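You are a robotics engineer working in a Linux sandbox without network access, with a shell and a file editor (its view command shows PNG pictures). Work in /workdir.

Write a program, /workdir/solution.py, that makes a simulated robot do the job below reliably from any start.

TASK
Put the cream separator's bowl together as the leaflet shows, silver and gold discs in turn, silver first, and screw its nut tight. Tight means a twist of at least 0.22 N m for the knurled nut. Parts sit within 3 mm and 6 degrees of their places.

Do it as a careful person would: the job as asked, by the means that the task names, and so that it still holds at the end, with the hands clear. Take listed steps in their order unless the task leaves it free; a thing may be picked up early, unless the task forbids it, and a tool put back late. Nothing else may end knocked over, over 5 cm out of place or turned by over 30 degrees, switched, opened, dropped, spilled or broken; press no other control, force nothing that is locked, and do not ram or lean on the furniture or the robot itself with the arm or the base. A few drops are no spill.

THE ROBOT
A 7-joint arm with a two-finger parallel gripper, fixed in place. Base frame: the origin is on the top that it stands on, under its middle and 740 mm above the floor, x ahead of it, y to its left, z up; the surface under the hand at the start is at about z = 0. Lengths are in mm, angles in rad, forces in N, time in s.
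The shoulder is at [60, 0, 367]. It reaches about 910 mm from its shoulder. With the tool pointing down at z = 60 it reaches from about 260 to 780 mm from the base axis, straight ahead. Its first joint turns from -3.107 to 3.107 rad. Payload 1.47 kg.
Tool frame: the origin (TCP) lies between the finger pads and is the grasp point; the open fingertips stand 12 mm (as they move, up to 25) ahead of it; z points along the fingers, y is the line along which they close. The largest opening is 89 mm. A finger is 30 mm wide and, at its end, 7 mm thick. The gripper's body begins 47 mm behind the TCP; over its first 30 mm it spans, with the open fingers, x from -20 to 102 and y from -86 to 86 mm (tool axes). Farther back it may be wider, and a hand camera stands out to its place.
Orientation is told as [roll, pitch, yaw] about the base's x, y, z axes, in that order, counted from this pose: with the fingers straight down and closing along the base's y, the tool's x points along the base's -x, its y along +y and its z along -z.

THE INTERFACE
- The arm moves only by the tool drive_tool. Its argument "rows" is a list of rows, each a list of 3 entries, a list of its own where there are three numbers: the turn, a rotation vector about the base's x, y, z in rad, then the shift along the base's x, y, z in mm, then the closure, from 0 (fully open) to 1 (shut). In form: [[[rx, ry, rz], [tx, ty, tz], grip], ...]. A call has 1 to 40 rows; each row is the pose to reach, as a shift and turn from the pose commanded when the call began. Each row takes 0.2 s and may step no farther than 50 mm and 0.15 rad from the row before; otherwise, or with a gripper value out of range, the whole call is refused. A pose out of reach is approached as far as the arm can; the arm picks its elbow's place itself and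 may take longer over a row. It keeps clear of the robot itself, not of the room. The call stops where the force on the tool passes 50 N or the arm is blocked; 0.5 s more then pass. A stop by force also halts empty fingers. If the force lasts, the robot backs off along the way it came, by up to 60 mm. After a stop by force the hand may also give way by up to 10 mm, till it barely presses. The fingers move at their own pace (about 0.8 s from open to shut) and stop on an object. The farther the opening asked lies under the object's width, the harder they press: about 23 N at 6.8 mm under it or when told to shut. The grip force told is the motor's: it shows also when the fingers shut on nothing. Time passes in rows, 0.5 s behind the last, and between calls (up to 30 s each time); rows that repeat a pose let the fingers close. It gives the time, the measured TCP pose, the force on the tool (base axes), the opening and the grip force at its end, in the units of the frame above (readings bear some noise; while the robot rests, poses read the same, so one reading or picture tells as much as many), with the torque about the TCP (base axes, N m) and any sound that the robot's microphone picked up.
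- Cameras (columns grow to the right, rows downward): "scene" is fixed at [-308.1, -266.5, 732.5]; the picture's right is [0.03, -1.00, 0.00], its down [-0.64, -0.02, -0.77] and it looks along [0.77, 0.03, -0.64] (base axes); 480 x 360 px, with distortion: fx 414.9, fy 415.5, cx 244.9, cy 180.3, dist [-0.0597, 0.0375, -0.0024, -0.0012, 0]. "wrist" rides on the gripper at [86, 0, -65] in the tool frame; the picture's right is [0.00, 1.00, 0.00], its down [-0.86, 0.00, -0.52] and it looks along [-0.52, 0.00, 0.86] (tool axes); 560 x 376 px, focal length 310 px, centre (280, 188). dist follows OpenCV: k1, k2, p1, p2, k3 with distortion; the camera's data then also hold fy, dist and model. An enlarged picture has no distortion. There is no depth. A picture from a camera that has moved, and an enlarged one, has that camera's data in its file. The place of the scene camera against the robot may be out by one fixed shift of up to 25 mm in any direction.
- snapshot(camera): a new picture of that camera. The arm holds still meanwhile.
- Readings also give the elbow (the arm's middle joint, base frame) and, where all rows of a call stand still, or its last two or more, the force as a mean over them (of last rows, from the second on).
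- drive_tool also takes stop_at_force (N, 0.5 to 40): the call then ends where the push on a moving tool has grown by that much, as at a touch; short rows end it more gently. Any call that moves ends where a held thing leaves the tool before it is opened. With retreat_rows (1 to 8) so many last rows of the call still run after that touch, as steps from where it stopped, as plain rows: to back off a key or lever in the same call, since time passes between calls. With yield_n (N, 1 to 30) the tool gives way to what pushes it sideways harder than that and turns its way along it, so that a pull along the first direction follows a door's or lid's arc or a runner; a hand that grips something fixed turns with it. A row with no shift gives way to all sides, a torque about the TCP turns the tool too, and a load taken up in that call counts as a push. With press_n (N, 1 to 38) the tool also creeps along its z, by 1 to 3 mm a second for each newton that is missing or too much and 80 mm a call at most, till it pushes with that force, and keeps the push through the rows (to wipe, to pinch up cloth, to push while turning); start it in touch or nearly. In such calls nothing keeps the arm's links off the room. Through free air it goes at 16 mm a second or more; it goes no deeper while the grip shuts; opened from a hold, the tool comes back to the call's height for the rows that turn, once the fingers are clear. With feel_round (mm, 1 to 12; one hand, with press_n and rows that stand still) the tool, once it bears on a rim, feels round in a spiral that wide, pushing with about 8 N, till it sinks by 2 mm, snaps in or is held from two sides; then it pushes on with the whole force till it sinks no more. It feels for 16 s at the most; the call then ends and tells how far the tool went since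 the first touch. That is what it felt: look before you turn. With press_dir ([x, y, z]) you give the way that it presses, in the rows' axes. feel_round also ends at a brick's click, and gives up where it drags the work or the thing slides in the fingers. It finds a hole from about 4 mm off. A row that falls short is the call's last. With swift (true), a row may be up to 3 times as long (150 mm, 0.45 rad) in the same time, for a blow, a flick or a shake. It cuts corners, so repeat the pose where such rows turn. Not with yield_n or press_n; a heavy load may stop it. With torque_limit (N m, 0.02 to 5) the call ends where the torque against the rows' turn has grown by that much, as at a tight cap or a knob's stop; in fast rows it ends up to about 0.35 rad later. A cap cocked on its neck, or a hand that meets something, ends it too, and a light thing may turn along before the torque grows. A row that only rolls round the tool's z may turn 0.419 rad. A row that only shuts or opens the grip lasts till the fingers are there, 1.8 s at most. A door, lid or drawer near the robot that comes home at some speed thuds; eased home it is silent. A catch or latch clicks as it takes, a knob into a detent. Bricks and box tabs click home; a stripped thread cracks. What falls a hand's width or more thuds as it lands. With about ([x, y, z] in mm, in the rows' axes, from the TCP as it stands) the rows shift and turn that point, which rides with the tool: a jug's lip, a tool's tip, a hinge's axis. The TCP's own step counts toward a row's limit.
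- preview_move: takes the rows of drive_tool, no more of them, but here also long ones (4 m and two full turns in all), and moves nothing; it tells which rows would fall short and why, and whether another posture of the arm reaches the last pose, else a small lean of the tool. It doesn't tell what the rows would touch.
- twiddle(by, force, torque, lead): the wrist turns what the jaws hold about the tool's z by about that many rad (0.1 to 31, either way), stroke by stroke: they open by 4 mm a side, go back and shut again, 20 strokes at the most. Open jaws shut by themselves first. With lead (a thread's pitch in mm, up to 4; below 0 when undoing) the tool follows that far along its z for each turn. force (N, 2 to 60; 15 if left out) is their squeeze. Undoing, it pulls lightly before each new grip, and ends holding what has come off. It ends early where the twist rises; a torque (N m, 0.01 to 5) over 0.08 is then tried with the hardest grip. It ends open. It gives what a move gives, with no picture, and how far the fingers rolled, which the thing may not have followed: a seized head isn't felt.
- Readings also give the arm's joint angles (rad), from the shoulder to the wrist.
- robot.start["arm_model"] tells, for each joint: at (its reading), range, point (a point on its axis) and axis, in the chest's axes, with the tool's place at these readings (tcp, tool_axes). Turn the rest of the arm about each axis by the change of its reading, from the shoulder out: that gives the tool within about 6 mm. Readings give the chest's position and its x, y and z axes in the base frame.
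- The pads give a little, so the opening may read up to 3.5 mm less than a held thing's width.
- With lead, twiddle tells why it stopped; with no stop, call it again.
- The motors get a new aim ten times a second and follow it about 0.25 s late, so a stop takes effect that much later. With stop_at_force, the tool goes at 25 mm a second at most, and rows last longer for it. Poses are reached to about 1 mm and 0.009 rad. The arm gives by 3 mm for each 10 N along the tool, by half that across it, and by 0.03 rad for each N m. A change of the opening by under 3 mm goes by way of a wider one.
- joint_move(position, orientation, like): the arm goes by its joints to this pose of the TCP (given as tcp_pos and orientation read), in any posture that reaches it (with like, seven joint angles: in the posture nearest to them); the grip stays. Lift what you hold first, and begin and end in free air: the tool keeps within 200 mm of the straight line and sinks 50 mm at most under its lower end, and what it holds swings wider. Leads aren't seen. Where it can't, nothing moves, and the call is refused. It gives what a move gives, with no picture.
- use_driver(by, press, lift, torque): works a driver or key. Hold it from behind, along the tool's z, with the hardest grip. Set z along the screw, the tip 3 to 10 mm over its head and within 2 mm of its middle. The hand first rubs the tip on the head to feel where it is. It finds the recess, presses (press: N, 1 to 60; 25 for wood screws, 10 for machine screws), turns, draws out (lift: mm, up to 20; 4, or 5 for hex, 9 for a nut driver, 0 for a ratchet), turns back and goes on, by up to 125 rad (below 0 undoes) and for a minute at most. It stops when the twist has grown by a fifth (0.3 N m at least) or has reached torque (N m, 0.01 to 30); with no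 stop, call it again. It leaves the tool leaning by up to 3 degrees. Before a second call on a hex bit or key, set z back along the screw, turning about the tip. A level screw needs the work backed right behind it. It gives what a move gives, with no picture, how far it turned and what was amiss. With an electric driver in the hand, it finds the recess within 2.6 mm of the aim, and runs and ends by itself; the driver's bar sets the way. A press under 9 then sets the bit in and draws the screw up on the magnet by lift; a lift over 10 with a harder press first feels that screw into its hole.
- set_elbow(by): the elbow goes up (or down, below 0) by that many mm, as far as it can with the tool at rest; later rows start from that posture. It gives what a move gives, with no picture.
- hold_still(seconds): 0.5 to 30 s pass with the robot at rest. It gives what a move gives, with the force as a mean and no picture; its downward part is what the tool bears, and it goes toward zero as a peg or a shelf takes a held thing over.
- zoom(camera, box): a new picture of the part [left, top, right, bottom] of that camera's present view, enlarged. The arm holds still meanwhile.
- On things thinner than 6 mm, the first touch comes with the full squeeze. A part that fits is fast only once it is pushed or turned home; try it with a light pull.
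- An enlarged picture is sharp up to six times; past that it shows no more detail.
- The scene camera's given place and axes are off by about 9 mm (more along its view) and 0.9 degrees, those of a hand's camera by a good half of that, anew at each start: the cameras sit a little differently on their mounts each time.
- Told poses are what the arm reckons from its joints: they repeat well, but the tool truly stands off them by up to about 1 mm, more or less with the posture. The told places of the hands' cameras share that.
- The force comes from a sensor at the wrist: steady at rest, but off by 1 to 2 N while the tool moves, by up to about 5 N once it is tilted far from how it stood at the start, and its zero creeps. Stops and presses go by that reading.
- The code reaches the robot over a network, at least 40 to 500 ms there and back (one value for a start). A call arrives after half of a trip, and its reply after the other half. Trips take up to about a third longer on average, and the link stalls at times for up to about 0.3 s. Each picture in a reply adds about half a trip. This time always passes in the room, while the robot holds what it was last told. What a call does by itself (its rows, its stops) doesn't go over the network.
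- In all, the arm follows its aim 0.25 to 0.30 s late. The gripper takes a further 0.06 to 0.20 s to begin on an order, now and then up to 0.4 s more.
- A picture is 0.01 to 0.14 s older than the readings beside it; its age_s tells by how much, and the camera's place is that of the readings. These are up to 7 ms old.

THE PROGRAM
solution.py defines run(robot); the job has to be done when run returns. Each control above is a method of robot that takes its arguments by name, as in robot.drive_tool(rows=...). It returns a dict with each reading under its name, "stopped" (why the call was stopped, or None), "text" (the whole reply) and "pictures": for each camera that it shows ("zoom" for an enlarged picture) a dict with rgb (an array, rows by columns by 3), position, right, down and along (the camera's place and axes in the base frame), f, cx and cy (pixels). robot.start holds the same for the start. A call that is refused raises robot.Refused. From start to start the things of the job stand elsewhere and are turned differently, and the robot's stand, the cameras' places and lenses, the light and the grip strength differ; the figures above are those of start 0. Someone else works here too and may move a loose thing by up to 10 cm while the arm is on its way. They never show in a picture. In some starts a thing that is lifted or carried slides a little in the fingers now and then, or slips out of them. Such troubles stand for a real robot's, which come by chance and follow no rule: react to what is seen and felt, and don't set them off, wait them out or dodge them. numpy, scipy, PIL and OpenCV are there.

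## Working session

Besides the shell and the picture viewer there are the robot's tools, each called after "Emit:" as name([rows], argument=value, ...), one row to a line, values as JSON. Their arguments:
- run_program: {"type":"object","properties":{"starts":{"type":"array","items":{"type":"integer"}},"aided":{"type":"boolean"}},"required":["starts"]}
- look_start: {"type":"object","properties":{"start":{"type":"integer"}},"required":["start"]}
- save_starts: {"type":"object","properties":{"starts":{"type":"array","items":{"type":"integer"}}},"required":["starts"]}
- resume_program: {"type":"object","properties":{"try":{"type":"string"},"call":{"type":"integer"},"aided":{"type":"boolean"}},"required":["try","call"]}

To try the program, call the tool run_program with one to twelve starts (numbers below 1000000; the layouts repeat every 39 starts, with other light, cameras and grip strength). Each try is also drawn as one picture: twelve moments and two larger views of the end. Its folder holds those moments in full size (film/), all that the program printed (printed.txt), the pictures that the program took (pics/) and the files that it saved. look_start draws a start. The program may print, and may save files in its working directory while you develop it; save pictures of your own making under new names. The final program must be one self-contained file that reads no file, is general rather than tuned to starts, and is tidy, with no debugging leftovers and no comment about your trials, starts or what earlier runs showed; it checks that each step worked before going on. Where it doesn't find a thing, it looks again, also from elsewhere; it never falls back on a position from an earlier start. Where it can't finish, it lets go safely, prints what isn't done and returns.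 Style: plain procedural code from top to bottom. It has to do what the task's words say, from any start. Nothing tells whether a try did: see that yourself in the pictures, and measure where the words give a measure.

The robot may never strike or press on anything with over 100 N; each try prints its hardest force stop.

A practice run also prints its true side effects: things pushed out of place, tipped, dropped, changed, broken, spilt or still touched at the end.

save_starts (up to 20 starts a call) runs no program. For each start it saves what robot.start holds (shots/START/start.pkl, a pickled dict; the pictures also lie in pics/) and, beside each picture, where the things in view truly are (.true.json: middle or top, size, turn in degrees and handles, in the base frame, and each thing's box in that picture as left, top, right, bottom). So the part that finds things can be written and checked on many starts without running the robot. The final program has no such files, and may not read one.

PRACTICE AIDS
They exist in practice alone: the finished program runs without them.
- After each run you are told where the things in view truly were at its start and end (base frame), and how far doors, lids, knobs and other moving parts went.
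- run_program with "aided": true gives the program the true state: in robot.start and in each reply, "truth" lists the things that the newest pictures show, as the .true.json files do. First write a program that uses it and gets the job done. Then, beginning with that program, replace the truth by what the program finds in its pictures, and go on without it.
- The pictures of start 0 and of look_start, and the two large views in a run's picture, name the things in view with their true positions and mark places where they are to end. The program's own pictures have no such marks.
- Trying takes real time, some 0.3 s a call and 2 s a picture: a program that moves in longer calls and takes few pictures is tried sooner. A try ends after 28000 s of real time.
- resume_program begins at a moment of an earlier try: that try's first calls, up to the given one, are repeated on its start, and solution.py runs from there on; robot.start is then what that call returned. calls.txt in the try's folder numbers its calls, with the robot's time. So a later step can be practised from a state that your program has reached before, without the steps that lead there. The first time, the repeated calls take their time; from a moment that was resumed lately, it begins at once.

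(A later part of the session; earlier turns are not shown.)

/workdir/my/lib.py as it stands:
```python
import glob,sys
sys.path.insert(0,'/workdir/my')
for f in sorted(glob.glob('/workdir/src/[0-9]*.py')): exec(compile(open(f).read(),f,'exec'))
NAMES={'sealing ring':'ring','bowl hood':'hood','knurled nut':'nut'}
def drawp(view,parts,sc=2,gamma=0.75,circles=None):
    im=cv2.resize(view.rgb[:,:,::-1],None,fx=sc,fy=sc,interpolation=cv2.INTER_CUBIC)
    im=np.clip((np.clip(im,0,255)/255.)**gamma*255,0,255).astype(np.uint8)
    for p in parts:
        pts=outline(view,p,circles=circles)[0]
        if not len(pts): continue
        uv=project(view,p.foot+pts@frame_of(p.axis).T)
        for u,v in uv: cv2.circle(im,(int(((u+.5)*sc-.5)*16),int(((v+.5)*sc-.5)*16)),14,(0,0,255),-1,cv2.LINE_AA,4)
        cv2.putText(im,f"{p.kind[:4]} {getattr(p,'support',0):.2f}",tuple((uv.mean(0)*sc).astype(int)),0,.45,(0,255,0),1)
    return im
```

```bash
cd /workdir; cat src/20_arm.py; cat src/30_move.py
```

```text
# ---------------------------------------------------------------- the arm

def wrapped(angle):
    return (angle + np.pi) % (2 * np.pi) - np.pi


def heading_of(point):
    return np.arctan2(point[..., 1] - SHOULDER[1], point[..., 0] - SHOULDER[0])


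def hand_axes(azimuth, tilt):
    """The tool's axes with the camera toward this azimuth, and the wrist leaning away from it by tilt."""
    return turn(np.multiply.outer(azimuth - np.pi, UP)) @ turn([0, tilt, 0]) @ FINGERS_DOWN


def finger_tip(width):
    """How far the fingertips stand ahead of the TCP at this opening."""
    return np.interp(width, [0, 20, 34, 45, 60, 75, 89], [23.6, 24.4, 23.8, 22.8, 20.4, 16.6, 11.5])


def arm_model(start):
    model, chest = start["arm_model"], np.array(start["chest position"])
    return Record(at=np.array(model["at"]), range=np.array(model["range"]), points=model["point"] + chest,
                  axes=unit(np.array(model["axis"])), tcp=model["tcp"] + chest,
                  tool=Rotation.from_matrix(np.transpose(model["tool_axes"])).as_matrix())


def arm_frames(arm, angles):
    """Joint points, joint axes, TCPs and tool axes for rows of joint angles."""
    rotation, shift, points, axes = np.tile(np.eye(3), (len(angles), 1, 1)), 0.0, [], []
    for point, axis, change in zip(arm.points, arm.axes, (angles - arm.at).T):
        points.append(rotation @ point + shift)
        axes.append(rotation @ axis)
        rotation = rotation @ turn(np.outer(change, axis))
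        shift = points[-1] - rotation @ point
    return np.stack(points, 1), np.stack(axes, 1), rotation @ arm.tcp + shift, rotation @ arm.tool


def solve_arm(arm, tcps, tools):
    """Elbow-up joint angles for rows of tool poses, and by how much each falls short."""
    heading = heading_of(tcps)
    lean = tools[:, 0, 2] * np.cos(heading) + tools[:, 1, 2] * np.sin(heading)
    angles = np.tile([0, 0.6, 0, 2.1, 0, 0.0, 0], (len(tcps), 1))
    angles[:, 0], angles[:, 5] = heading, 0.9 - lean
    angles[:, 6] = wrapped(heading - np.arctan2(tools[:, 1, 0], tools[:, 0, 0]))
    for step in range(50):
        points, axes, tcp, tool = arm_frames(arm, angles)
        miss = np.c_[(tcps - tcp) / 300, Rotation.from_matrix(tools @ tool.transpose(0, 2, 1)).as_rotvec()]
        slopes = np.concatenate([np.cross(axes, tcp[:, None] - points) / 300, axes], -1)
        beyond = angles - np.clip(angles, *(arm.range + [0.3, -0.3]).T)
        near_limit, swivel = 0.01 * (beyond != 0) * (step < 44), np.eye(7)[2] * 6e-4 * (step < 44)
        damping = (near_limit + swivel + 3e-4)[:, None] * np.eye(7)
        change = np.linalg.solve(slopes @ slopes.transpose(0, 2, 1) + damping, slopes @ miss[..., None]
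                                 - (near_limit * beyond + swivel * angles)[..., None])[..., 0]
        change /= np.maximum(np.abs(change).max(1, keepdims=True) / 0.3, 1)
        angles = np.clip(angles + change, *(arm.range + [0.04, -0.04]).T)
    return angles, 300 * np.linalg.norm(miss, axis=1)


def hand_balls(width):
    """Balls (x, y, z, radius in tool axes) that fill the hand at this opening; the pads come first."""
    tip, side = finger_tip(width), width / 2
    half = [(x, side + 3.5, tip - back, 4.5) for x in (-11, 0, 11) for back in (4.5, 17, 30)]
    half += [(0, side + 6, tip - 45, 14), (0, side + 19, tip - 60, 13), (0, side + 29, tip - 75, 14),
             (3, 26, -71, 25), (0, 20, -105, 34)]
    pairs = [(x, sign * y, z, radius) for x, y, z, radius in half for sign in (1, -1)]
    return np.array(pairs + [(3, 0, -70, 24), (-38, 0, -101, 25), (91, 0, -76, 26), (62, 0, -102, 15),
                             (0, 0, -150, 46), (0, 0, -200, 50)])


def boxes_of(part):
    """Round columns that cover a part."""
    radii, heights = np.array(SHAPES[part.kind].body).T
    levels = np.linspace(heights[0], heights[-1], 6 + 6 * (heights[-1] > 50))
    levels = np.unique(np.r_[heights[:-1], levels].round())
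    radii = np.interp(levels, heights, radii)
    middles = part.foot + np.outer(levels, part.axis)
    return np.c_[middles[:, :2], np.zeros((len(levels), 3)), radii, middles[:, 2] + 1 + radii * np.hypot(*part.axis[:2])]


def obstacles(job, skip=()):
    standing = [part for part in job.parts + job.bowl if not any(part is other for other in skip)]
    return np.vstack([job.fixtures + job.walls + job.rest] + [boxes_of(part) for part in standing])


def corner_gap(one, other):
    """The distance to a corner, from the distances to its two faces; below zero inside."""
    return np.hypot(np.maximum(one, 0), np.maximum(other, 0)) + np.minimum(np.maximum(one, other), 0)


def beside(points, boxes):
    """The level distance from each point to each box."""
    x, y = points[..., None, 0] - boxes[:, 0], points[..., None, 1] - boxes[:, 1]
    cos, sin = np.cos(boxes[:, 4]), np.sin(boxes[:, 4])
    return corner_gap(np.abs(x * cos + y * sin) - boxes[:, 2], np.abs(y * cos - x * sin) - boxes[:, 3]) - boxes[:, 5]


def beyond_area(job, points):
    return (points[..., :2] @ job.area[:, :2].T + job.area[:, 2]).max(-1)


def before_leaflet(job, points):
    return sample(job.leaflet, (points[..., :2] - WORKSPACE[0]) / CELL, cv2.BORDER_REPLICATE)


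def crowding(job, balls, radii, boxes, may_touch_bench=0):
    """For rows of balls, a cost for their nearness to things, and how deep they would go into one.

    The leaflet leans from its lower edge toward a wall. Over what lies beyond the known area a funnel is kept free.
    """
    height = balls[..., 2]
    near = (beside(balls.mean(1), boxes) < 260).any(0)
    things = corner_gap(beside(balls, boxes[near]), height[..., None] - boxes[near, 6])
    leaflet = 0.87 * (before_leaflet(job, balls) + 0.55 * np.minimum(height, 240))
    bench = height + 30 * (np.arange(len(radii)) < may_touch_bench)
    funnel = np.minimum(65 + 0.6 * height, 200) - beyond_area(job, balls)
    room = (np.dstack([funnel, leaflet, bench, things]) - radii[:, None]).min(1)
    depth = np.maximum(-room[:, 1:].min(1), 0)
    return np.linalg.norm(np.maximum(22 - room, 0) ** 2, axis=1) / 50 + 15 * (room.min(1) < 0) + 6 * depth, depth


def hand_crowding(job, tcps, tools, width, boxes):
    hand = hand_balls(width)
    return crowding(job, tcps[:, None] + hand[:, :3] @ tools.transpose(0, 2, 1), hand[:, 3], boxes, may_touch_bench=18)


def rate_arm(job, tcps, tools, boxes):
    """Joint angles for rows of tool poses and a cost for each: reach, the forearm's room, limits, easy postures."""
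    angles, short = solve_arm(job.arm, tcps, tools)
    points, share = arm_frames(job.arm, angles)[0], np.linspace(0, 1, 6)[:, None]
    forearm = points[:, None, 5] * (1 - share) + points[:, None, 3] * share
    margin = np.minimum(angles - job.arm.range[:, 0], job.arm.range[:, 1] - angles).min(1)
    cost = (UNREACHABLE * (short > 1) + short + crowding(job, forearm, np.full(6, 58), boxes)[0]
            + 20 * np.maximum(0.3 - margin, 0) + 6 * np.maximum(0.45 - angles[:, 5], 0)
            + 6 * np.maximum(0.9 - angles[:, 3], 0) + 6 * np.maximum(-0.5 - angles[:, 1], 0)
            + 2 * np.abs(angles[:, 2]) + 0.3 * np.abs(angles[:, 6]))
    return angles, cost


def rate_poses(job, tcps, tools, width, skip=()):
    """Joint angles and the whole cost for rows of tool poses."""
    boxes = obstacles(job, skip)
    angles, cost = rate_arm(job, tcps, tools, boxes)
    return angles, cost + hand_crowding(job, tcps, tools, width, boxes)[0]


def overhead(tcps, tools):
    """These TCPs, raised or lowered till the hand is just above everything."""
    hand = hand_balls(45)
    lowest = (tools[..., 2, :] @ hand[:, :3].T - hand[:, 3]).min(-1)
    return tcps * [1, 1, 0] + np.multiply.outer(TRAVEL_HEIGHT - lowest, UP)


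# ---------------------------------------------------------------- moving and looking

class Trouble(Exception):
    """A step that cannot be done."""


def order(job, control, **arguments):
    job.reading = getattr(job.robot, control)(**arguments)
    return job.reading


def pose_of(reading):
    """The TCP and the tool's axes."""
    return np.array(reading["tcp_pos"]), Rotation.from_euler("xyz", reading["orientation"]).as_matrix() @ FINGERS_DOWN


def swing_between(before, after):
    return Rotation.from_matrix(after @ before.T).as_rotvec()


def drive(job, poses, step=40.0, **limits):
    """Go in straight lines through these (TCP, tool axes), step mm a row, and come to rest.

    Tells whether the hand got there.
    """
    while poses:
        from_tcp, from_tool = pose_of(job.reading)
        path = [(from_tcp, from_tool)]
        for tcp, tool in poses:
            (last_tcp, last_tool), swing = path[-1], swing_between(path[-1][1], tool)
            count = int(max(np.linalg.norm(tcp - last_tcp) / step, np.linalg.norm(swing) / 0.13)) + 1
            path += [(last_tcp + share * (tcp - last_tcp), turn(share * swing) @ last_tool)
                     for share in np.arange(1, count + 1) / count]
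        rows = [[swing_between(from_tool, tool).tolist(), (tcp - from_tcp).tolist(), 1 - job.opening / WIDEST]
                for tcp, tool in path[1:40]]
        rows = rows[:np.argmax([np.linalg.norm(row[0]) > 2.9 for row in rows] + [True])]
        reply = order(job, "drive_tool", rows=rows + rows[-1:], **limits)
        (tcp, tool), (aim_tcp, aim_tool) = pose_of(reply), path[len(rows)]
        if reply["stopped"] or np.linalg.norm(aim_tcp - tcp) > 8 or np.linalg.norm(swing_between(tool, aim_tool)) > 0.1:
            return False
        poses = path[len(rows) + 1:]
    return True


def shift(job, by, step=40.0, **limits):
    """Move the hand by this much without turning it."""
    tcp, tool = pose_of(job.reading)
    return drive(job, [(tcp + by, tool)], step, **limits)


def rise(job):
    """Go straight up till the hand is above everything."""
    missing = overhead(*pose_of(job.reading))[2] - job.reading["tcp_pos"][2]
    if missing > 20:
        shift(job, missing * UP)


def set_fingers(job, opening):
    job.opening = float(opening)
    shift(job, np.zeros(3))


def arc_to(job, tcp, tool):
    """Go to this pose, keeping off the shoulder and turning about the vertical, so that a held part stays level."""
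    from_tcp, from_tool = pose_of(job.reading)
    headings = np.unwrap([heading_of(from_tcp), heading_of(tcp)])
    radii = [np.linalg.norm(end[:2] - SHOULDER) for end in (from_tcp, tcp)]
    azimuths = headings + wrapped([np.arctan2(end[1, 0], end[0, 0]) for end in (from_tool, tool)] - headings)
    spin = azimuths[1] - azimuths[0]
    rest = swing_between(from_tool, turn(-spin * UP) @ tool)
    count = int(max(np.linalg.norm(tcp - from_tcp) / 36, (abs(spin) + np.linalg.norm(rest)) / 0.12)) + 1
    poses = []
    for share in np.arange(1, count + 1) / count:
        point = from_tcp + share * (tcp - from_tcp)
        outward = point[:2] - SHOULDER
        point[:2] = SHOULDER + unit(outward) * max(np.linalg.norm(outward), min(*radii, 330))
        poses.append((point, turn(share * spin * UP) @ turn(share * rest) @ from_tool))
    return drive(job, poses)


def swing_to(job, tcp, tool, angles):
    """Go by the joints, which also sets the arm's posture; or on an arc, if the arm finds no such way."""
    orientation = Rotation.from_matrix(tool @ FINGERS_DOWN).as_euler("xyz")
    try:
        reply = order(job, "joint_move", position=tcp.tolist(), orientation=orientation.tolist(), like=angles.tolist())
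    except job.robot.Refused:
        return arc_to(job, tcp, tool)
    return not reply["stopped"]


def way_costs(job, starts, ends):
    """How crowded the hand gets at worst on each way by the joints from one posture to another."""
    _, _, tcps, tools = arm_frames(job.arm, np.linspace(starts, ends, 15).reshape(-1, 7))
    return hand_crowding(job, tcps, tools, WIDEST, obstacles(job))[0].reshape(15, -1).max(0)


def way_to(job, here, angles):
    """The stops on the way to a posture, and the way's cost. One stop, drawn in or raised, leads round things."""
    _, _, (tcp,), (tool,) = arm_frames(job.arm, (here + angles)[None] / 2)
    outward = np.r_[unit(tcp[:2] - SHOULDER), 0]
    tcps = np.array([tcp + out * outward + up * UP for out in (-240, -160, -80, 0, 80) for up in (0, 70, 140)])
    stops, costs = rate_poses(job, tcps, np.tile(tool, (len(tcps), 1, 1)), WIDEST)
    costs += np.maximum(way_costs(job, here, stops), way_costs(job, stops, angles)) + effort(job, stops) + 3
    best, direct = np.argmin(costs), way_costs(job, here, angles)[0]
    if min(direct, costs[best]) > 12 or costs[best] < direct: print("   way", direct.round(1), costs[best].round(1), way_costs(job, here, here).round(1))  # DEBUG
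    return ([(tcps[best], tool, stops[best])], costs[best]) if costs[best] < direct else ([], direct)


def travel(job, tcp, tool, angles):
    """Take the hand to a pose above everything, unless the way is too crowded. Tells whether it got there.

    If it meets something on the way, it goes back.
    """
    rise(job)
    start, here = pose_of(job.reading), np.array(job.reading["joint angles"])
    stops, cost = way_to(job, here, angles)
    if cost > way_costs(job, here, here)[0] + TOO_CROWDED:
        return False
    arrived = all(swing_to(job, *stop) for stop in stops + [(tcp, tool, angles)])
    if "force" in (job.reading["stopped"] or ""):
        swing_to(job, *start, here)
    return arrived


def box_round(job, point, span):
    """The part of the hand camera's present view that shows span mm round a point."""
    view = make_view(job.robot.start["pictures"]["wrist"], job.mount)
    (tcp, tool), (start_tcp, start_tool) = pose_of(job.reading), pose_of(job.robot.start)
    point = start_tcp + start_tool @ ((point - tcp) @ tool)
    size = np.array(view.clear.shape[::-1])
    half = np.minimum(view.f[0] * span / ((point - view.position) @ view.axes[2]) * size / size[1], size) / 2
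    middle = np.clip(project(view, point), half, size - half)
    return np.r_[middle - half, middle + half].tolist()


def look(job, point=None, span=110):
    """A picture from the hand's camera, enlarged round a point if one is given.

    The fingers and the robot's plate are marked as being in the way.
    """
    if point is None:
        picture = job.robot.snapshot(camera="wrist")["pictures"]["wrist"]
    else:
        picture = job.robot.zoom(camera="wrist", box=box_round(job, point, span))["pictures"]["zoom"]
    view = make_view(picture, job.mount)
    tcp, tool = pose_of(job.reading)
    tip, side = finger_tip(job.reading["grip_width"]), job.reading["grip_width"] / 2
    pad = [(x, side + y, tip - z) for x in (-16, 16) for y in (-0.5, 9) for z in (-1, 50)]
    link = [(x, side + y, tip - z) for x in (-12, 12) for y, z in ((5, 15), (14, 15), (45, 70), (0, 70))]
    blocks = [tcp + (np.array(block) * [1, sign, 1]) @ tool.T for block in (pad, link) for sign in (1, -1)]
    plate = [(x, y, z) for x in np.linspace(*PLATE[:, 0], 12) for y in np.linspace(*PLATE[:, 1], 12) for z in (70, PLATE_TOP)]
    view.in_the_way = blocks + [np.array(plate)]
    view.clear[:] = ~covered(view, view.in_the_way)
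    view.tint = bench_tint(view) if job.tint is None else job.tint
    return view


def effort(job, angles):
    """A small cost for the way from the present posture."""
    return 0.25 * np.abs(angles - job.reading["joint angles"]).sum(1)


def aim_camera(job, point, distance, tools, preference):
    """Turn the camera on a point from this far, with the best of these tool axes; preference is a cost for each.

    Tells whether it could.
    """
    tcps = point - tools @ (CAMERA + distance * SIGHT_LINE)
    angles, cost = rate_poses(job, tcps, tools, WIDEST)
    best = np.argmin(cost + preference + effort(job, angles))
    if cost[best] > 20: print("   aim", point.round(), cost[best].round(1))  # DEBUG
    return cost[best] < TOO_CROWDED and travel(job, tcps[best], tools[best], angles[best])


def look_down(job, place, height, side=None):
    """A picture from straight above a place, or from as near to it as the arm can go.

    side: the azimuth, counted from the arm's heading, that the camera should rather take.
    """
    too_far = max(beyond_area(job, place) - 90, 0)
    outward = place[:2] - too_far * unit(place[:2] - np.mean(job.places, axis=0) + 1e-6) - SHOULDER
    point = np.r_[SHOULDER + unit(outward) * np.clip(np.linalg.norm(outward), 240, 680), 0]
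    preference = 0 if side is None else 6 * np.abs(wrapped(AZIMUTHS - side))
    aim_camera(job, point, height, hand_axes(heading_of(point) + AZIMUTHS, CAMERA_DOWN), preference)
    return look(job)


def look_aslant(job, point, side, span):
    """An enlarged picture of span mm round a point, from about this side of the arm's heading; or None."""
    tools = np.vstack([hand_axes(heading_of(point) + AZIMUTHS, tilt) for tilt in (0.1, 0.5, 0.95)])
    wanted = unit(circle(0.47, 1, 1, heading_of(point) + side))
    aimed = aim_camera(job, point, 300, tools, 20 * np.linalg.norm(tools @ SIGHT_LINE + wanted, axis=1))
    return look(job, point, span) if aimed else None
```

```bash
cd /workdir; sed -n 160,190p src/50_job.py; cat src/40_find.py
```

```text
    held.foot, held.axis = (part.foot - tcp) @ tool, part.axis @ tool
    return part


def let_go(job, opening):
    set_fingers(job, opening)
    rise(job)


# ---------------------------------------------------------------- setting down for a better grip

def free_spots(job):
    """Places on the bench with the most room round them."""
    spots = GROUND[::12, ::12].reshape(-1, 3).astype(float)
    room = np.min([beside(spots, obstacles(job)).min(1), before_leaflet(job, spots), 110 - beyond_area(job, spots)], axis=0)
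    worth = (np.minimum(room, 130) - np.abs(np.linalg.norm(spots[:, :2] - SHOULDER, axis=1) - 480) / 6
             - 200 * (beyond_area(job, spots) > 20))
    best = []
    for spot in spots[np.argsort(-worth)[:60]]:
        if all(np.linalg.norm(spot - other) > 50 for other in best):
            best.append(spot)
    return best[:6]


def resting_tcp(held, tool, spot):
    """Where the TCP is when the held part, with the hand turned so, rests on this spot."""
    part = Record(kind=held.kind, foot=tool @ held.foot, axis=tool @ held.axis)
    return spot - np.r_[middle_of(part)[:2], surface_of(part)[:, 2].min()]


def plan_setting_down(job, held):


# ---------------------------------------------------------------- taking stock

def apart(one, other):
    return np.linalg.norm(one.foot[:2] - other.foot[:2])


def round_about(job, place, skip=None):
    """The known parts near a place."""
    return [part for part in job.parts + job.bowl if part is not skip and np.linalg.norm(part.foot[:2] - place[:2]) < 150]


def forget(job, part):
    job.parts = [other for other in job.parts if other is not part]


def is_missing(job, kind):
    return sum(part.kind == kind for part in job.parts + job.bowl) < ASSEMBLY.count(kind)


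def overlaps(part, others):
    return any(apart(part, other) < radius_of(part.kind) + radius_of(other.kind) - 6 for other in others)


def sightings_in(view):
    """Every part that the picture seems to show, each with the pixel of its middle."""
    found = [part for kind in SHAPES for part in detect(view, kind, least=0.5)]
    for part in found:
        part.view, part.level = view, np.mean(SHAPES[part.kind].edges, axis=0)[1]
        part.pixel = project(view, part.foot + part.level * UP)
    return found


def grouped(sightings, within):
    """The sightings that different pictures agree on, the best confirmed group first."""
    groups = []
    for part in sorted(sightings, key=lambda part: -part.score):
        part.foot = ground_point(part.view, part.pixel, SHAPES[part.kind].rests + part.level) - part.level * UP
        same = [group for group in groups if group[0].kind == part.kind and apart(group[0], part) < within]
        if not same:
            groups.append([part])
        elif all(other.view is not part.view for other in same[0]):
            same[0].append(part)
    groups = [group for group in groups if len(group) > 1]
    return sorted(groups, key=lambda group: -sum(part.score ** 2 for part in group))


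def stock_of(groups):
    """The groups that can be real: no more of a kind than there are, and no two in one place."""
    kept = []
    for group in groups:
        part = group[0]
        wanted = sum(other[0].kind == part.kind for other in kept) < (["base"] + ASSEMBLY).count(part.kind)
        if wanted and not overlaps(part, [other[0] for other in kept]):
            kept.append(group)
    return kept


def calibrate(job, views, groups):
    """Find how the camera really sits on the hand, from parts seen in several pictures."""
    def misses(mount):
        for view in views:
            remount(view, mount)
        places = [np.array([ground_point(part.view, part.pixel, SHAPES[part.kind].rests + part.level)
                            for part in group]) for group in groups]
        return np.r_[np.ravel([miss for place in places for miss in place - place.mean(0)]), mount / MOUNT_SPREAD]

    job.mount = least_squares(misses, job.mount, x_scale=MOUNT_SPREAD, loss="soft_l1", f_scale=0.6).x
    for view in views:
        remount(view, job.mount)
        view.clear[:] = ~covered(view, view.in_the_way)


def board_in_scene(job):
    """Roughly where the blue drying board lies, from the fixed camera."""
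    view = make_view(job.robot.start["pictures"]["scene"])
    tint = chroma(cv2.GaussianBlur(view.rgb, (0, 0), 1)) - bench_tint(view)
    blue = ((tint[..., 1] - tint[..., 0] > 0.5) & (tint[..., 0] < -0.12)).astype(np.uint8)
    count, _, sizes, middles = cv2.connectedComponentsWithStats(blue)
    return ground_point(view, middles[1 + sizes[1:, 4].argmax()], 10)[:2] if count > 1 else pose_of(job.robot.start)[0][:2]


def mark_area(job, places):
    """Note the area that is known to be free of walls: these places and the robot's own."""
    job.places += [place[:2] for place in places]
    job.area = ConvexHull([SHOULDER + [0, 20], SHOULDER - [0, 20]] + job.places).equations


def survey(job):
    """Look over the bench from above till the base and every part have shown in two pictures."""
    board = board_in_scene(job)
    mark_area(job, [board, pose_of(job.robot.start)[0]])
    middle = SHOULDER + 480 * unit(board - SHOULDER)
    stations = [(middle, 520, 1.4), (middle, 520, -1.4), (board, 480, None), (pose_of(job.robot.start)[0], 520, None)]
    views, sightings, base, stock = [], [], None, []
    while stations and (len(views) < 4 or len(stock) < 1 + len(ASSEMBLY)):
        views.append(look_down(job, *stations.pop(0)))
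        job.tint = views[0].tint
        sightings += sightings_in(views[-1])
        stock = stock_of(grouped(sightings, 28))
        if len(views) > 2 and stock:
            for within in (28, 10):
                calibrate(job, views, stock_of(grouped(sightings, within)))
            stock = stock_of(grouped(sightings, 5))
        bases = [group[0] for group in stock if group[0].kind == "base"]
        if bases and base is None:
            base = bases[0].foot[:2]
            board = np.mean([board] + [part.foot[:2] for part in sightings if part.kind == "gold disc"], axis=0)
            mark_area(job, [base])
            around = [base + 170 * circle(1, 0, 5, heading_of(base))[k, :2] for k in (0, 2, 3, 1, 4)]
            stations = ([(base, 320, 0.0), (base, 520, None), (board, 480, None)]
                        + [(place, 480, None) for place in around] + [(board, 520, 0.0)])
    found = [Record(kind=group[0].kind, foot=np.median([part.foot for part in group], axis=0), axis=UP)
             for group in stock]
    job.bowl = [part for part in found if part.kind == "base"]
    job.parts = [part for part in found if part.kind != "base"]
    mark_area(job, [part.foot for part in found])
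    if not job.bowl:
        raise Trouble("the bowl's base was not found")
    job.perches = [part.foot.copy() for part in found if SHAPES[part.kind].rests > 0]
    mark_fixtures(job, views)
    mark_leaflet(job, views)
    views += [look_down(job, part.foot, 520) for part in found if part.kind == "ring"]
    mark_leaflet(job, views)
    mark_bare_bench(job, views)


def wood_yaw(view, middle, points):
    """The yaw at which these points round a middle lie best on wood, and how well they do."""
    yaws = np.radians(np.arange(0, 180, 2))
    redness = np.clip(chroma(cv2.GaussianBlur(view.rgb, (0, 0), 1))[..., 0] - view.tint[0], 0, 0.2) * view.clear
    placings = middle + points @ turn(np.outer(yaws, UP)).transpose(0, 2, 1)
    scores = sample(redness.astype(np.float32), project(view, placings)).mean(1)
    return yaws[scores.argmax()], scores.max()


def mark_fixtures(job, views):
    """Note the base's block, the drying board and its pegs as obstacles."""
    base = job.bowl[0].foot
    view = min(views, key=lambda view: np.linalg.norm(view.position - base))
    yaw, _ = wood_yaw(view, base, np.vstack([circle(r, 25, 4, np.pi / 4 + k) for r in (54, 59) for k in (-0.1, 0, 0.1)]))
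    job.fixtures.append([*base[:2], 51, 51, yaw, 0, 25])
    job.pegs = [part.foot[:2].copy() for part in job.parts if part.kind in PLAIN_DISCS]
    job.fixtures += [[*peg, 0, 0, 0, 12, 44] for peg in job.pegs]
    if len(job.pegs) > 2:
        middle, axes = np.mean(job.pegs, axis=0), np.linalg.eigh(np.cov(np.transpose(job.pegs)))[1]
        halves = np.abs((job.pegs - middle) @ axes).max(0) + 33
        job.fixtures.append([*middle, *halves, np.arctan2(axes[1, 0], axes[0, 0]), 0, 9])


def mark_rest(job, view, ring):
    """Note the wooden rails that the ring lies on as obstacles."""
    along = np.arange(-44, 45, 4.0)
    bars = np.array([(x, y, 0) for x in along for y in (-23, 23)] + [(0, 1.1 * y, 0) for y in along])
    yaw, score = wood_yaw(view, ring.foot, bars[np.abs(np.linalg.norm(bars, axis=1) - 36) > 6])
    if score > 0.06:
        across = 23 * np.array([-np.sin(yaw), np.cos(yaw)])
        job.rest = [[*(ring.foot[:2] + side * across), *halves, yaw, 0, 12]
                    for side, halves in ((-1, (45, 4)), (1, (45, 4)), (0, (5, 50)))]


def unexplained(job, view, colour, height):
    """The cells of the bench, taken at this height, where a picture has this colour and no known thing."""
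    blocks = [surface_of(part) for part in job.parts + job.bowl if colour == SHAPES[part.kind].colour]
    if colour == "grey":
        blocks += [np.r_[peg, 0] + np.vstack([circle(13, z, 12) for z in (8, 44)]) for peg in job.pegs]
        blocks += [surface_of(job.bowl[0])]
    known = cv2.dilate(covered(view, blocks + view.in_the_way).astype(np.uint8), np.ones((5, 5))) > 0
    lit = view.rgb.max(-1) > (0.2 if colour == "blue" else 0.42) * np.percentile(view.rgb[..., 0], 80)
    new = coloured(view, colour) & lit & ~known
    return sample(new.astype(np.float32), project(view, GROUND + height * UP)) > 0.5


def mark_leaflet(job, views):
    """Map the distance to the leaflet, which shows as a wide pale patch, and to all that lies behind it.

    The floor beside the bench is mapped with it, but only the leaflet is rich in contrast.
    """
    paper, edges = np.zeros(GROUND.shape[:2], np.uint8), []
    cells = [(part.foot[:2] - WORKSPACE[0]) / CELL for part in job.parts + job.bowl]
    for view in views:
        grey = cv2.morphologyEx(unexplained(job, view, "grey", 0).astype(np.uint8), cv2.MORPH_OPEN, np.ones((2, 2)))
        for patch in cv2.findContours(grey, cv2.RETR_EXTERNAL, cv2.CHAIN_APPROX_NONE)[0]:
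            hull = cv2.convexHull(patch)
            holds_part = any(cv2.pointPolygonTest(hull, cell.tolist(), False) > 0 for cell in cells)
            if cv2.contourArea(patch) * CELL ** 2 > 5000 and not holds_part:
                behind = hull + (200 * unit(hull - cells[-1])).astype(hull.dtype)
                cv2.fillConvexPoly(paper, cv2.convexHull(np.vstack([hull, behind])), 1)
                inside = cv2.fillPoly(np.zeros_like(paper), [patch], 1) > 0
                if np.ptp(np.percentile(sample(view.soft, project(view, GROUND))[inside, 2], [8, 92])) > 0.45:
                    edges.append(front_edge(job, WORKSPACE[0] + CELL * patch[:, 0]))
    outside, inside = (cv2.distanceTransform(mask, cv2.DIST_L2, 5) for mask in (1 - paper, paper))
    job.leaflet = CELL * np.minimum(outside - inside, 400)
    edges = [edge for edge in edges if edge.room > 10]
    job.walls = [max(edges, key=lambda edge: edge.length).wall] if edges else []


def front_edge(job, rim):
    """The straight edge of a patch that faces the parts: its length, the wall behind it, and the room before that."""
    toward = rim.mean(0) - np.mean(job.places, axis=0)
    yaws = np.arctan2(toward[1], toward[0]) + np.radians(np.arange(-70, 70))
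    normals = np.c_[np.cos(yaws), np.sin(yaws)]
    fronts = np.percentile(rim @ normals.T, 5, axis=0)
    lengths = (np.abs(rim @ normals.T - fronts) < 4).sum(0)
    best = lengths.argmax()
    wall = [*(fronts[best] + WALL_GAP + 500) * normals[best], 500, 2000, yaws[best], 0, 2000]
    before = np.array([SHOULDER] + [part.foot[:2] for part in job.parts + job.bowl])
    return Record(length=lengths[best], wall=wall, room=beside(before, np.array([wall])).min())


def mark_bare_bench(job, views):
    """Add the widest bare stretches of bench, near the parts and far from the wall, to the known area."""
    seen = bare = 0
    for view in views:
        pixels = project(view, GROUND)
        shown = sample(view.clear, pixels) > 0.99
        tint = sample(chroma(cv2.GaussianBlur(view.rgb, (0, 0), 2)), pixels) - view.tint
        seen, bare = seen + shown, bare + shown * (np.abs(tint).max(-1) < 0.075)
    bare = cv2.medianBlur(((bare > 0.7 * seen) & (job.leaflet > 0)).astype(np.uint8), 7)
    room = CELL * cv2.distanceTransform(bare, cv2.DIST_L2, 5)
    if job.walls:
        room[beside(GROUND, np.array(job.walls))[..., 0] < 350] = 0
    worth = (np.minimum(room, 140) - np.abs(np.linalg.norm(GROUND[..., :2] - SHOULDER, axis=-1) - 480) / 5
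             - np.maximum(beyond_area(job, GROUND), 0) / 5)
    for _ in range(2):
        cell = np.unravel_index(np.argmax(worth * (room > 90)), worth.shape)
        if room[cell] > 90:
            mark_area(job, [GROUND[cell]])
        room[np.linalg.norm(GROUND - GROUND[cell], axis=-1) < 150] = 0


def update_parts(job, view):
    """Bring the list of loose parts up to date with a picture, since someone may have moved one."""
    doubtful = []
    for part in job.parts:
        others = round_about(job, part.foot, part)
        in_plain_view = unit(view.position - part.foot)[2] > 0.65 and outline(view, part, others)[3] > 0.55
        if in_plain_view and not getattr(part, "tumbled", False):
            again = fit_part([view], part, (20, 20, 0.01, 1e-4), (3, 1.5, 0.8), others)
            if again.support > (0.5 if shows_colour([view], again, others) else 0.7):
                part.foot = again.foot
            else:
                doubtful.append(part)
                print("   doubtful", part.kind, part.foot.round(), round(again.support, 2))  # DEBUG
    for part in doubtful:
        forget(job, part)
    seen = [part for kind in GRASPS if is_missing(job, kind) for part in detect(view, kind)]
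    for part in sorted(seen, key=lambda part: -part.score):
        if (is_missing(job, part.kind) and not overlaps(part, job.parts + job.bowl)
                and before_leaflet(job, part.foot[None])[0] > 0):
            print("   found", part.kind, part.foot.round(), round(part.score, 2))  # DEBUG
            part.foot[2] = SHAPES[part.kind].rests
            job.parts.append(part)
            mark_area(job, [part.foot])


def examine(job, kind, place):
    """Look at a place from three sides. Returns the part of this kind that lies there, in any pose, or None."""
    for _ in range(2):
        views = [look_aslant(job, place, side, 2 * reach_of(kind) + 95) for side in (2.0, 0.0, -2.0)]
        views = [view for view in views if view is not None]
        part = tumbled_in(views, kind, place, round_about(job, place), obstacles(job, job.parts)) if views else None
        print("   examine", kind, place.round(), part and (middle_of(part).round(1), part.axis.round(2), round(part.support, 2)))  # DEBUG
        if part is None or part.support < 0.4:
            return None
        if np.linalg.norm(middle_of(part) - place) < 32:
            break
        place = np.r_[middle_of(part)[:2], max(middle_of(part)[2], 20)]
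    return part if part.support > SURE_FIT[kind] else None


def stray_spots(job, view, kind, near):
    """Places where a picture shows something new of this part's colour, the likeliest first."""
    colour, height = SHAPES[kind].colour, max(reach_of(kind) - 8, 20)
    cells = unexplained(job, view, colour, height) & (job.leaflet > 0)
    cells = cv2.morphologyEx(cells.astype(np.uint8), cv2.MORPH_OPEN, np.ones((1, 1) if colour == "red" else (3, 3)))
    cells = cv2.morphologyEx(cells, cv2.MORPH_CLOSE, np.ones((5, 5)))
    _, _, sizes, middles = cv2.connectedComponentsWithStats(cells)
    spots, areas = np.c_[WORKSPACE[0] + CELL * middles, np.full(len(middles), height)], sizes[:, 4] * CELL ** 2
    worth = np.sqrt(np.minimum(areas, 1500)) - np.linalg.norm(spots[:, :2] - near[:2], axis=1) / 15
    likely = (areas > 120) & (areas < 15000) & (beyond_area(job, spots) < 280)
    return [spots[k] for k in np.argsort(-worth) if likely[k]]


def search(job, kind, near):
    """Look for a part that is not where it was: round a place first, then all over the bench. Returns it or None."""
    base, tried = job.bowl[0].foot, []
    for number, station in enumerate([near, near, base, *job.pegs[:1], *(base + circle(280, 0, 5, heading_of(base)))]):
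        view = look_down(job, station, 500, 1.4 * (-1) ** number)
        for spot in stray_spots(job, view, kind, near)[:3]:
            if all(np.linalg.norm(spot - other) > 25 for other in tried) and np.linalg.norm(spot[:2] - SHOULDER) < 860:
                tried.append(spot)
                part = examine(job, kind, spot)
                if part is not None:
                    return part
    return None
```

```bash
cd /workdir/my; cat sumr.py; cat rj.py; cat dev.py; cat ../mk.sh; python sumr.py 020_start37 | head -70
```

```text
"""Compact summary of tries: only the unusual lines."""
import sys,glob,re
import numpy as np
def nums(s): return [float(x) for x in re.findall(r'-?\d+\.?\d*(?:e-?\d+)?',s)]
for d in sorted(glob.glob(f'/workdir/runs/{sys.argv[1]}*')):
    try: L=open(d+'/out.txt').read().splitlines()
    except Exception as e: print(d,e); continue
    print('==',d.split('/')[-1],L[0][:100]); last=''; lp=None; seats=[]
    for i,l in enumerate(L[1:],1):
        b=l.split('] ',1)[-1].strip(); n=nums(b); odd=True
        if b.startswith('pick'): last=l; odd=nums(b.split('cost')[1])[0]>14
        elif b.startswith('close'): odd=max(map(abs,n[:3]))>2.5 or n[3]<.5
        elif b.startswith('short'): odd=abs(n[0])>2.5
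        elif b.startswith('held'): odd=max(map(abs,n[:3]))>3.5 or max(map(abs,n[3:6]))>.09 or n[6]<.58
        elif b.startswith('spindle'): odd=max(map(abs,n[:2]))>2.2 or n[3]<.35
        elif b.startswith('reached'): odd=(n[0]>n[1]+4) and not L[i+1].split('] ',1)[-1].strip().startswith('reached')
        elif b.startswith('seat'): odd=abs(n[2]-1)>4 or max(map(abs,n[3:5]))>.07 or n[5]<.55
        elif b.startswith(('nut on','pull')): odd='stopped' not in b
        elif b.startswith('way'): odd=min(n[:2])>12
        elif b.startswith('twiddle'): odd='None' not in b and n[0]<29
        elif b.startswith('The bowl'): odd=False; print('   OK')
        if odd:
            if last and last is not lp and not b.startswith(('pick','twiddle')): print('  ',last[:62]); 
            lp=last; print('  ',l[:170])
from replay import *
from mont import mont
import lib
def surveyed(run):
    log=getlog(run); f=Fake(log)
    job = Record(robot=f, reading=f.start, opening=WIDEST, arm=arm_model(f.start), mount=np.zeros(6),tint=None, parts=[], bowl=[], places=[], pegs=[], fixtures=list(ROBOT_BOXES), walls=[], rest=[],leaflet=np.full(GROUND.shape[:2], 400, np.float32), tight=False, failed=[])
    views=[]; ld=lib.look_down
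    def look_down2(job,*a):
        i=[k for k in range(f.i+1,len(log)) if log[k][0]=='snapshot'][0]
        job.reading=log[i-1][2]; f.i=i-1; views.append(look(job)); return views[-1]
    lib.look_down=look_down2
    try: lib.survey(job)
    finally: lib.look_down=ld
    return log,job,views
def plan(job,views,pts=(),sc=1.0):
    tot=0;n=0
    for v in views:
        uv=project(v,GROUND); c=sample(v.clear,uv)[...,None]>.99; tot=tot+sample(v.rgb,uv)*c; n=n+c
    im=np.clip((tot/np.maximum(n,1))[:,:,::-1]*1.2,0,255).astype(np.uint8)
    im[abs(job.leaflet)<3]=(0,0,255); im[(abs(beside(GROUND,np.array(job.fixtures+job.walls+job.rest)))<1.5).any(-1)]=(0,255,0); im[abs(beyond_area(job,GROUND))<1.5]=(255,0,255)
    for s in free_spots(job): cv2.circle(im,tuple(((s[:2]-WORKSPACE[0])/CELL).astype(int)),4,(255,255,0),-1)
    for p,r in pts: cv2.circle(im,tuple(((p[:2]-WORKSPACE[0])/CELL).astype(int)),int(r/CELL),(0,255,255),1)
    return im[::-1].copy()


import pickle as _pickle, time as _time
class _Log:
    def __init__(s, robot):
        s.robot, s.start, s.Refused, s.log = robot, robot.start, robot.Refused, [('start', {}, robot.start)]
    def __getattr__(s, name):
        def call(**k):
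            try: r = getattr(s.robot, name)(**k)
            except s.robot.Refused as e:
                s.log.append((name, k, str(e))); print('REFUSED', name, str(e)[:200]); raise
            s.log.append((name, k, r)); return r
        return call
_run = run
def run(robot):
    logged = _Log(robot)
    import builtins, io
    out = io.StringIO(); real = builtins.print
    builtins.print = lambda *a, **k: real(f'[{len(logged.log)-1}]', *a, file=out)
    try: _run(logged)
    except Exception as e:
        import traceback
        out.write(traceback.format_exc()); real('FAILED', repr(e))
    finally:
        builtins.print = real; open('out.txt', 'w').write(out.getvalue()); real(out.getvalue().splitlines()[-1])
        for name, k, r in logged.log:
            if isinstance(r, dict) and r.get('pictures'):
                for p in r['pictures'].values(): p['rgb'] = cv2.imencode('.png', np.asarray(p['rgb']))[1]
        _pickle.dump(logged.log, open('log.pkl', 'wb'))
cd /workdir; cat src/[0-9]*.py my/dev.py > solution.py; python3 -m py_compile solution.py
== 020_start37 [16] mount [ 3.   2.2  1.9  7.2 -6.7 -0.4] base [ 551.  -310.9   -0. ] 15 46.1
   [39] pick distributor at [ 835.7 -294.1   -0. ] cost 1.7 depth
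   [47]    held moved [ 0.9  0.8 -0.7] tilt [-0.003 -0.006 -0.002] 0.57
   [57] pick silver disc at [ 423.6 -197.7   24.2] cost 5.1 depth
   [72]    seat [-0.   1.3  5.9] tilt [ 0.005 -0.015] 0.81
   [133] pick silver disc at [ 332.4 -227.    24.2] cost 983.5 depth 53.4 grasp (1, 0, 1.2, 1.1) z [ 0.89  0.   -0.45]
   [141] REFUSED joint_move it found no way there; nothing moved
   [144] set down at [530. -30.   0.] cost 34.0 z [ 0.78  0.   -0.62] axis [-0.1   0.16  0.98]
   [144]    lowest 236.5 w 58.5 None
   [145]    way 47.0 994.6 [0.]
   [146] REFUSED joint_move it found no way there; nothing moved
   [148] set down at [530. -30.   0.] cost 40.8 z [ 0.78  0.   -0.62] axis [0.08 0.17 0.98]
   [150]    lowest 6.9 w 58.5 stopped in row 12: the force on the tool changed 
   [150] LEFT silver disc [530. -31.  12.] 58.5 stopped in row 12: the force on the tool changed by as much as was asked; the commanded pose now lies on the row's line, as f
   [159]    examine silver disc [530. -30.  24.] (array([528.9, -28.8,   8.5]), array([0.  , 0.01, 1.  ]), 0.87)
   [162] pick silver disc at [528.9 -28.9   0. ] cost 16.6 depth 0.2 grasp (1, 0, 1.2, 0.0) z [ 0.  0. -1.]
   [168] LEFT silver disc [530. -30.   8.] 47.9 stopped in row 2: the force on the tool changed by as much as was asked; the commanded pose now lies on the row's line, as fa
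   [177]    examine silver disc [530. -30.  24.] (array([529.3, -29.2,   8.4]), array([-0.  ,  0.01,  1.  ]), 0.84)
   [180] pick silver disc at [529.3 -29.3   0. ] cost 16.6 depth 0.2 grasp (1, 0, 1.2, 0.0) z [ 0.  0. -1.]
   [183]    close [-0.2 -1.2  0. ] 0.02 shown 0.94
   [192]    examine silver disc [529. -29.  24.] (array([487.7, -69.5,  50.2]), array([ 0.78,  0.31, -0.54]), 0.36)
   [200]    examine silver disc [ 571. -109.   23.] (array([ 577.3, -115.6,    8.2]), array([0.  , 0.01, 1.  ]), 0.8)
   [203] pick silver disc at [ 577.3 -115.7    0. ] cost 16.1 depth 0.2 grasp (1, 0, 1.2, 0.0) z [ 0.  0. -1.]
   [217]    examine silver disc [ 577. -116.   24.] (array([ 581.9, -119.1,    8.3]), array([0.  , 0.01, 1.  ]), 0.83)
   [220] pick silver disc at [ 581.9 -119.2    0. ] cost 16.8 depth 0.2 grasp (1, 0, 1.2, 0.0) z [ 0.  0. -1.]
   [234]    examine silver disc [ 582. -119.   24.] (array([ 586.3, -120.7,    8.7]), array([0.  , 0.01, 1.  ]), 0.84)
   [237] pick silver disc at [ 586.3 -120.8    0. ] cost 15.9 depth 0.2 grasp (1, 0, 1.2, 0.0) z [ 0.  0. -1.]
   [251]    examine silver disc [ 586. -121.   24.] (array([ 592.4, -119. ,    8.2]), array([0.01, 0.01, 1.  ]), 0.82)
   [254] pick silver disc at [ 592.4 -119.1    0. ] cost 16.3 depth 0.2 grasp (1, 0, 1.2, 0.0) z [ 0.  0. -1.]
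   [264] set down at [620. -90.   0.] cost 31.0 z [ 0.  0. -1.] axis [ 0.   -0.02  1.  ]
   [266]    lowest 1.0 w 57.5 stopped in row 13: the force on the tool changed 
   [266] LEFT silver disc [620. -90.   2.] 57.5 stopped in row 13: the force on the tool changed by as much as was asked; the commanded pose now lies on the row's line, as f
   [275]    examine silver disc [620. -90.  24.] (array([620.3, -89.6,   8.2]), array([0.  , 0.01, 1.  ]), 0.79)
   [278] pick silver disc at [620.3 -89.7   0. ] cost 16.3 depth 0.2 grasp (1, 0, 1.2, 0.0) z [ 0.  0. -1.]
   [288] set down at [620. -90.   0.] cost 30.7 z [ 0.  0. -1.] axis [ 0.01 -0.01  1.  ]
   [290]    lowest 1.1 w 58.1 stopped in row 13: the force on the tool changed 
   [290] LEFT silver disc [621. -90.   2.] 58.1 stopped in row 13: the force on the tool changed by as much as was asked; the commanded pose now lies on the row's line, as f
   [299]    examine silver disc [621. -90.  24.] (array([621.5, -88.4,   8.6]), array([-0.  ,  0.01,  1.  ]), 0.8)
   [302] pick silver disc at [621.5 -88.5   0. ] cost 16.3 depth 0.2 grasp (1, 0, 1.2, 0.0) z [ 0.  0. -1.]
   [308] LEFT silver disc [624. -89.  20.] 3.7 stopped in row 5: the held thing left the tool; the commanded pose is now the measured one
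   [317]    examine silver disc [623. -89.  24.] (array([626.3, -88. ,   8.5]), array([0.01, 0.01, 1.  ]), 0.83)
   [320] pick silver disc at [626.2 -88.1   0. ] cost 16.3 depth 0.2 grasp (1, 0, 1.2, 0.0) z [ 0.  0. -1.]
   [330] set down at [590. -60.   0.] cost 30.7 z [-0.01  0.   -1.  ] axis [ 0. -0.  1.]
   [332]    lowest 2.0 w 58.1 stopped in row 13: the force on the tool changed 
   [332] LEFT silver disc [590. -60.   2.] 58.1 stopped in row 13: the force on the tool changed by as much as was asked; the commanded pose now lies on the row's line, as f
   [341]    examine silver disc [591. -60.  24.] (array([590.5, -57.7,   8.6]), array([-0.  ,  0.01,  1.  ]), 0.83)
   [344] pick silver disc at [590.5 -57.8   0. ] cost 16.3 depth 0.2 grasp (1, 0, 1.2, 0.0) z [ 0.  0. -1.]
   [350] LEFT silver disc [594. -57.  14.] 38.1 stopped in row 4: the force on the tool changed by as much as was asked; the commanded pose now lies on the row's line, as fa
   [359]    examine silver disc [593. -57.  24.] (array([591.1, -57.7,   8.4]), array([-0.,  0.,  1.]), 0.87)
   [362] pick silver disc at [591.1 -57.8   0. ] cost 16.3 depth 0.2 grasp (1, 0, 1.2, 0.0) z [ 0.  0. -1.]
   [372] set down at [590. -60.   0.] cost 30.7 z [ 0.  0. -1.] axis [ 0.   -0.01  1.  ]
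   [374]    lowest 1.6 w 58.1 stopped in row 14: the force on the tool changed 
   [374] LEFT silver disc [591. -60.   2.] 58.1 stopped in row 14: the force on the tool changed by as much as was asked; the commanded pose now lies on the row's line, as f
   [383]    examine silver disc [591. -60.  24.] (array([590.8, -58.7,   8.3]), array([-0.  ,  0.01,  1.  ]), 0.79)
   [386] pick silver disc at [590.8 -58.7   0. ] cost 16.3 depth 0.2 grasp (1, 0, 1.2, 0.0) z [ 0.  0. -1.]
   [392] LEFT silver disc [594. -60.  20.] 11.6 stopped in row 5: the held thing left the tool; the commanded pose is now the measured one
   [401]    examine silver disc [594. -60.  24.] (array([603.3, -54.6,   8.5]), array([0.  , 0.01, 1.  ]), 0.81)
   [404] pick silver disc at [603.3 -54.6   0. ] cost 16.3 depth 0.2 grasp (1, 0, 1.2, 0.0) z [ 0.  0. -1.]
   [410] LEFT silver disc [603. -54.  19.] 0.0 stopped in row 6: the held thing left the tool; the commanded pose is now the measured one
   [419]    examine silver disc [604. -54.  24.] (array([596.5, -57.5,   8.7]), array([0.  , 0.01, 1.  ]), 0.84)
   [422] pick silver disc at [596.5 -57.6   0. ] cost 16.3 depth 0.2 grasp (1, 0, 1.2, 0.0) z [ 0.  0. -1.]
   [432] set down at [590. -60.   0.] cost 30.7 z [ 0.  0. -1.] axis [ 0.   -0.01  1.  ]
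   [434]    lowest 1.4 w 58.1 stopped in row 14: the force on the tool changed 
   [434] LEFT silver disc [590. -60.   2.] 58.1 stopped in row 14: the force on the tool changed by as much as was asked; the commanded pose now lies on the row's line, as f
   [443]    examine silver disc [590. -60.  24.] (array([590.3, -58.9,   8.4]), array([0.  , 0.01, 1.  ]), 0.84)
   [446] pick silver disc at [590.3 -59.    0. ] cost 16.3 depth 0.2 grasp (1, 0, 1.2, 0.0) z [ 0.  0. -1.]
   [452] LEFT silver disc [591. -60.  19.] 0.0 stopped in row 5: the held thing left the tool; the commanded pose is now the measured one
   [461]    examine silver disc [591. -60.  24.] (array([599.5, -58.8,   8.3]), array([-0.  ,  0.01,  1.  ]), 0.81)
   [461] Stopped: the silver disc could not be put on. Not put on: silver disc, gold disc, silver disc, gold disc, silver disc, gold disc, necked disc, hood, nut.
```

```bash
cd /workdir/my; cat t6.py; python t6.py 020_start28 020_start37; python sumr.py 020_start28 | head -14; python sumr.py 020_start35;  python sumr.py 020_start38
```

```text
from rj import *
import sys
ims=[]
for run in sys.argv[1:]:
    try: log,job,views=surveyed(run)
    except Exception as e: print(run,repr(e)); continue
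    w=job.walls
    if not w: print(run,'no wall'); continue
    w=w[0]; n=np.array([np.cos(w[4]),np.sin(w[4])]); off=np.dot(w[:2],n)-595
    t=np.array([n[1],-n[0]]); ring=[p for p in job.parts if p.kind=='ring'][0].foot[:2]
    f=lambda p:(round(float((p[:2]-ring)@t)),round(float(off-p[:2]@n)))
    print(run,'shoulder',f(SHOULDER),'ring',f(ring),'min',min(f(p.foot)[1] for p in job.parts),'maxalong',max(f(p.foot)[0] for p in job.parts),'tcp0',f(np.array(log[0][2]['tcp_pos'])),'bare',[f(p) for p in job.places[-2:]])
    im=plan(job,views); ims.append(im[150:650,:400])
mont(ims,5,'m1.png',.8)
020_start28 shoulder (-479, 414) ring (0, 82) min 56 maxalong 223 tcp0 (-139, 473) bare [(3, 476), (153, 470)]
020_start37 shoulder (-621, 407) ring (0, 87) min 85 maxalong 145 tcp0 (-251, 269) bare [(151, 382), (235, 257)]
== 020_start28 [2]    way 8.6 4.6 [0.7]
   [13] mount [ 9.   7.5  7.8  8.1 -4.5  3.4] base [ 515.9 -275.5   -0. ] 15 36.3
   [149] pick gold disc at [221.  -29.9  24.2] cost 19.9 depth 0.0 grasp (1, -7, 6, 1.0) z [ 0.84  0.   -0.54]
   [158] set down at [ 500. -450.    0.] cost 32.5 z [ 0.78  0.   -0.62] axis [-0.07 -0.06  1.  ]
   [160]    lowest 6.5 w 59.5 stopped in row 13: the force on the tool changed 
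   [160] LEFT gold disc [ 501. -450.    9.] 59.5 stopped in row 13: the force on the tool changed by as much as was asked; the commanded pose now lies on the row's line, as 
   [170]    examine gold disc [ 500. -450.   24.] (array([ 500.7, -451.6,    7.9]), array([0., 0., 1.]), 0.99)
   [173] pick gold disc at [ 500.7 -451.7    0. ] cost 19.4 depth 0.2 grasp (1, 0, 1.2, 0.0) z [ 0.  0. -1.]
   [183] set down at [ 500. -450.    0.] cost 34.6 z [-0.01 -0.   -1.  ] axis [-0. -0.  1.]
   [185]    lowest 1.3 w 58.5 stopped in row 13: the force on the tool changed 
   [185] LEFT gold disc [ 501. -450.    2.] 58.5 stopped in row 13: the force on the tool changed by as much as was asked; the commanded pose now lies on the row's line, as 
   [195]    examine gold disc [ 501. -450.   24.] (array([ 500.1, -451.5,    8.3]), array([-0.,  0.,  1.]), 0.99)
   [198] pick gold disc at [ 500.1 -451.5    0. ] cost 19.4 depth 0.2 grasp (1, 0, 1.2, 0.0) z [ 0.  0. -1.]
   [204] LEFT gold disc [ 502. -452.   19.] 0.0 stopped in row 6: the held thing left the tool; the commanded pose is now the measured one
== 020_start35 [14] mount [ 4.7  4.3 -3.7  2.6  3.2 -0.3] base [395.8  84.8  -0. ] 15 39.3
   [282] pick nut at [ 526.5 -132.4    0. ] cost 2.0 depth 0.0 gr
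   [288] LEFT nut [ 527. -131.  143.] 11.1 None
   [298]    examine nut [ 527. -131.   24.] (array([ 526.8, -131. ,    7.6]), array([-0.01,  0.  , -1.  ]), 0.94)
   OK
== 020_start38 [10] mount [ 0.6 -0.1  2.9  1.4 -0.5 -0.9] base [ 550.6 -241.    -0. ] 15 23.8
   OK
```

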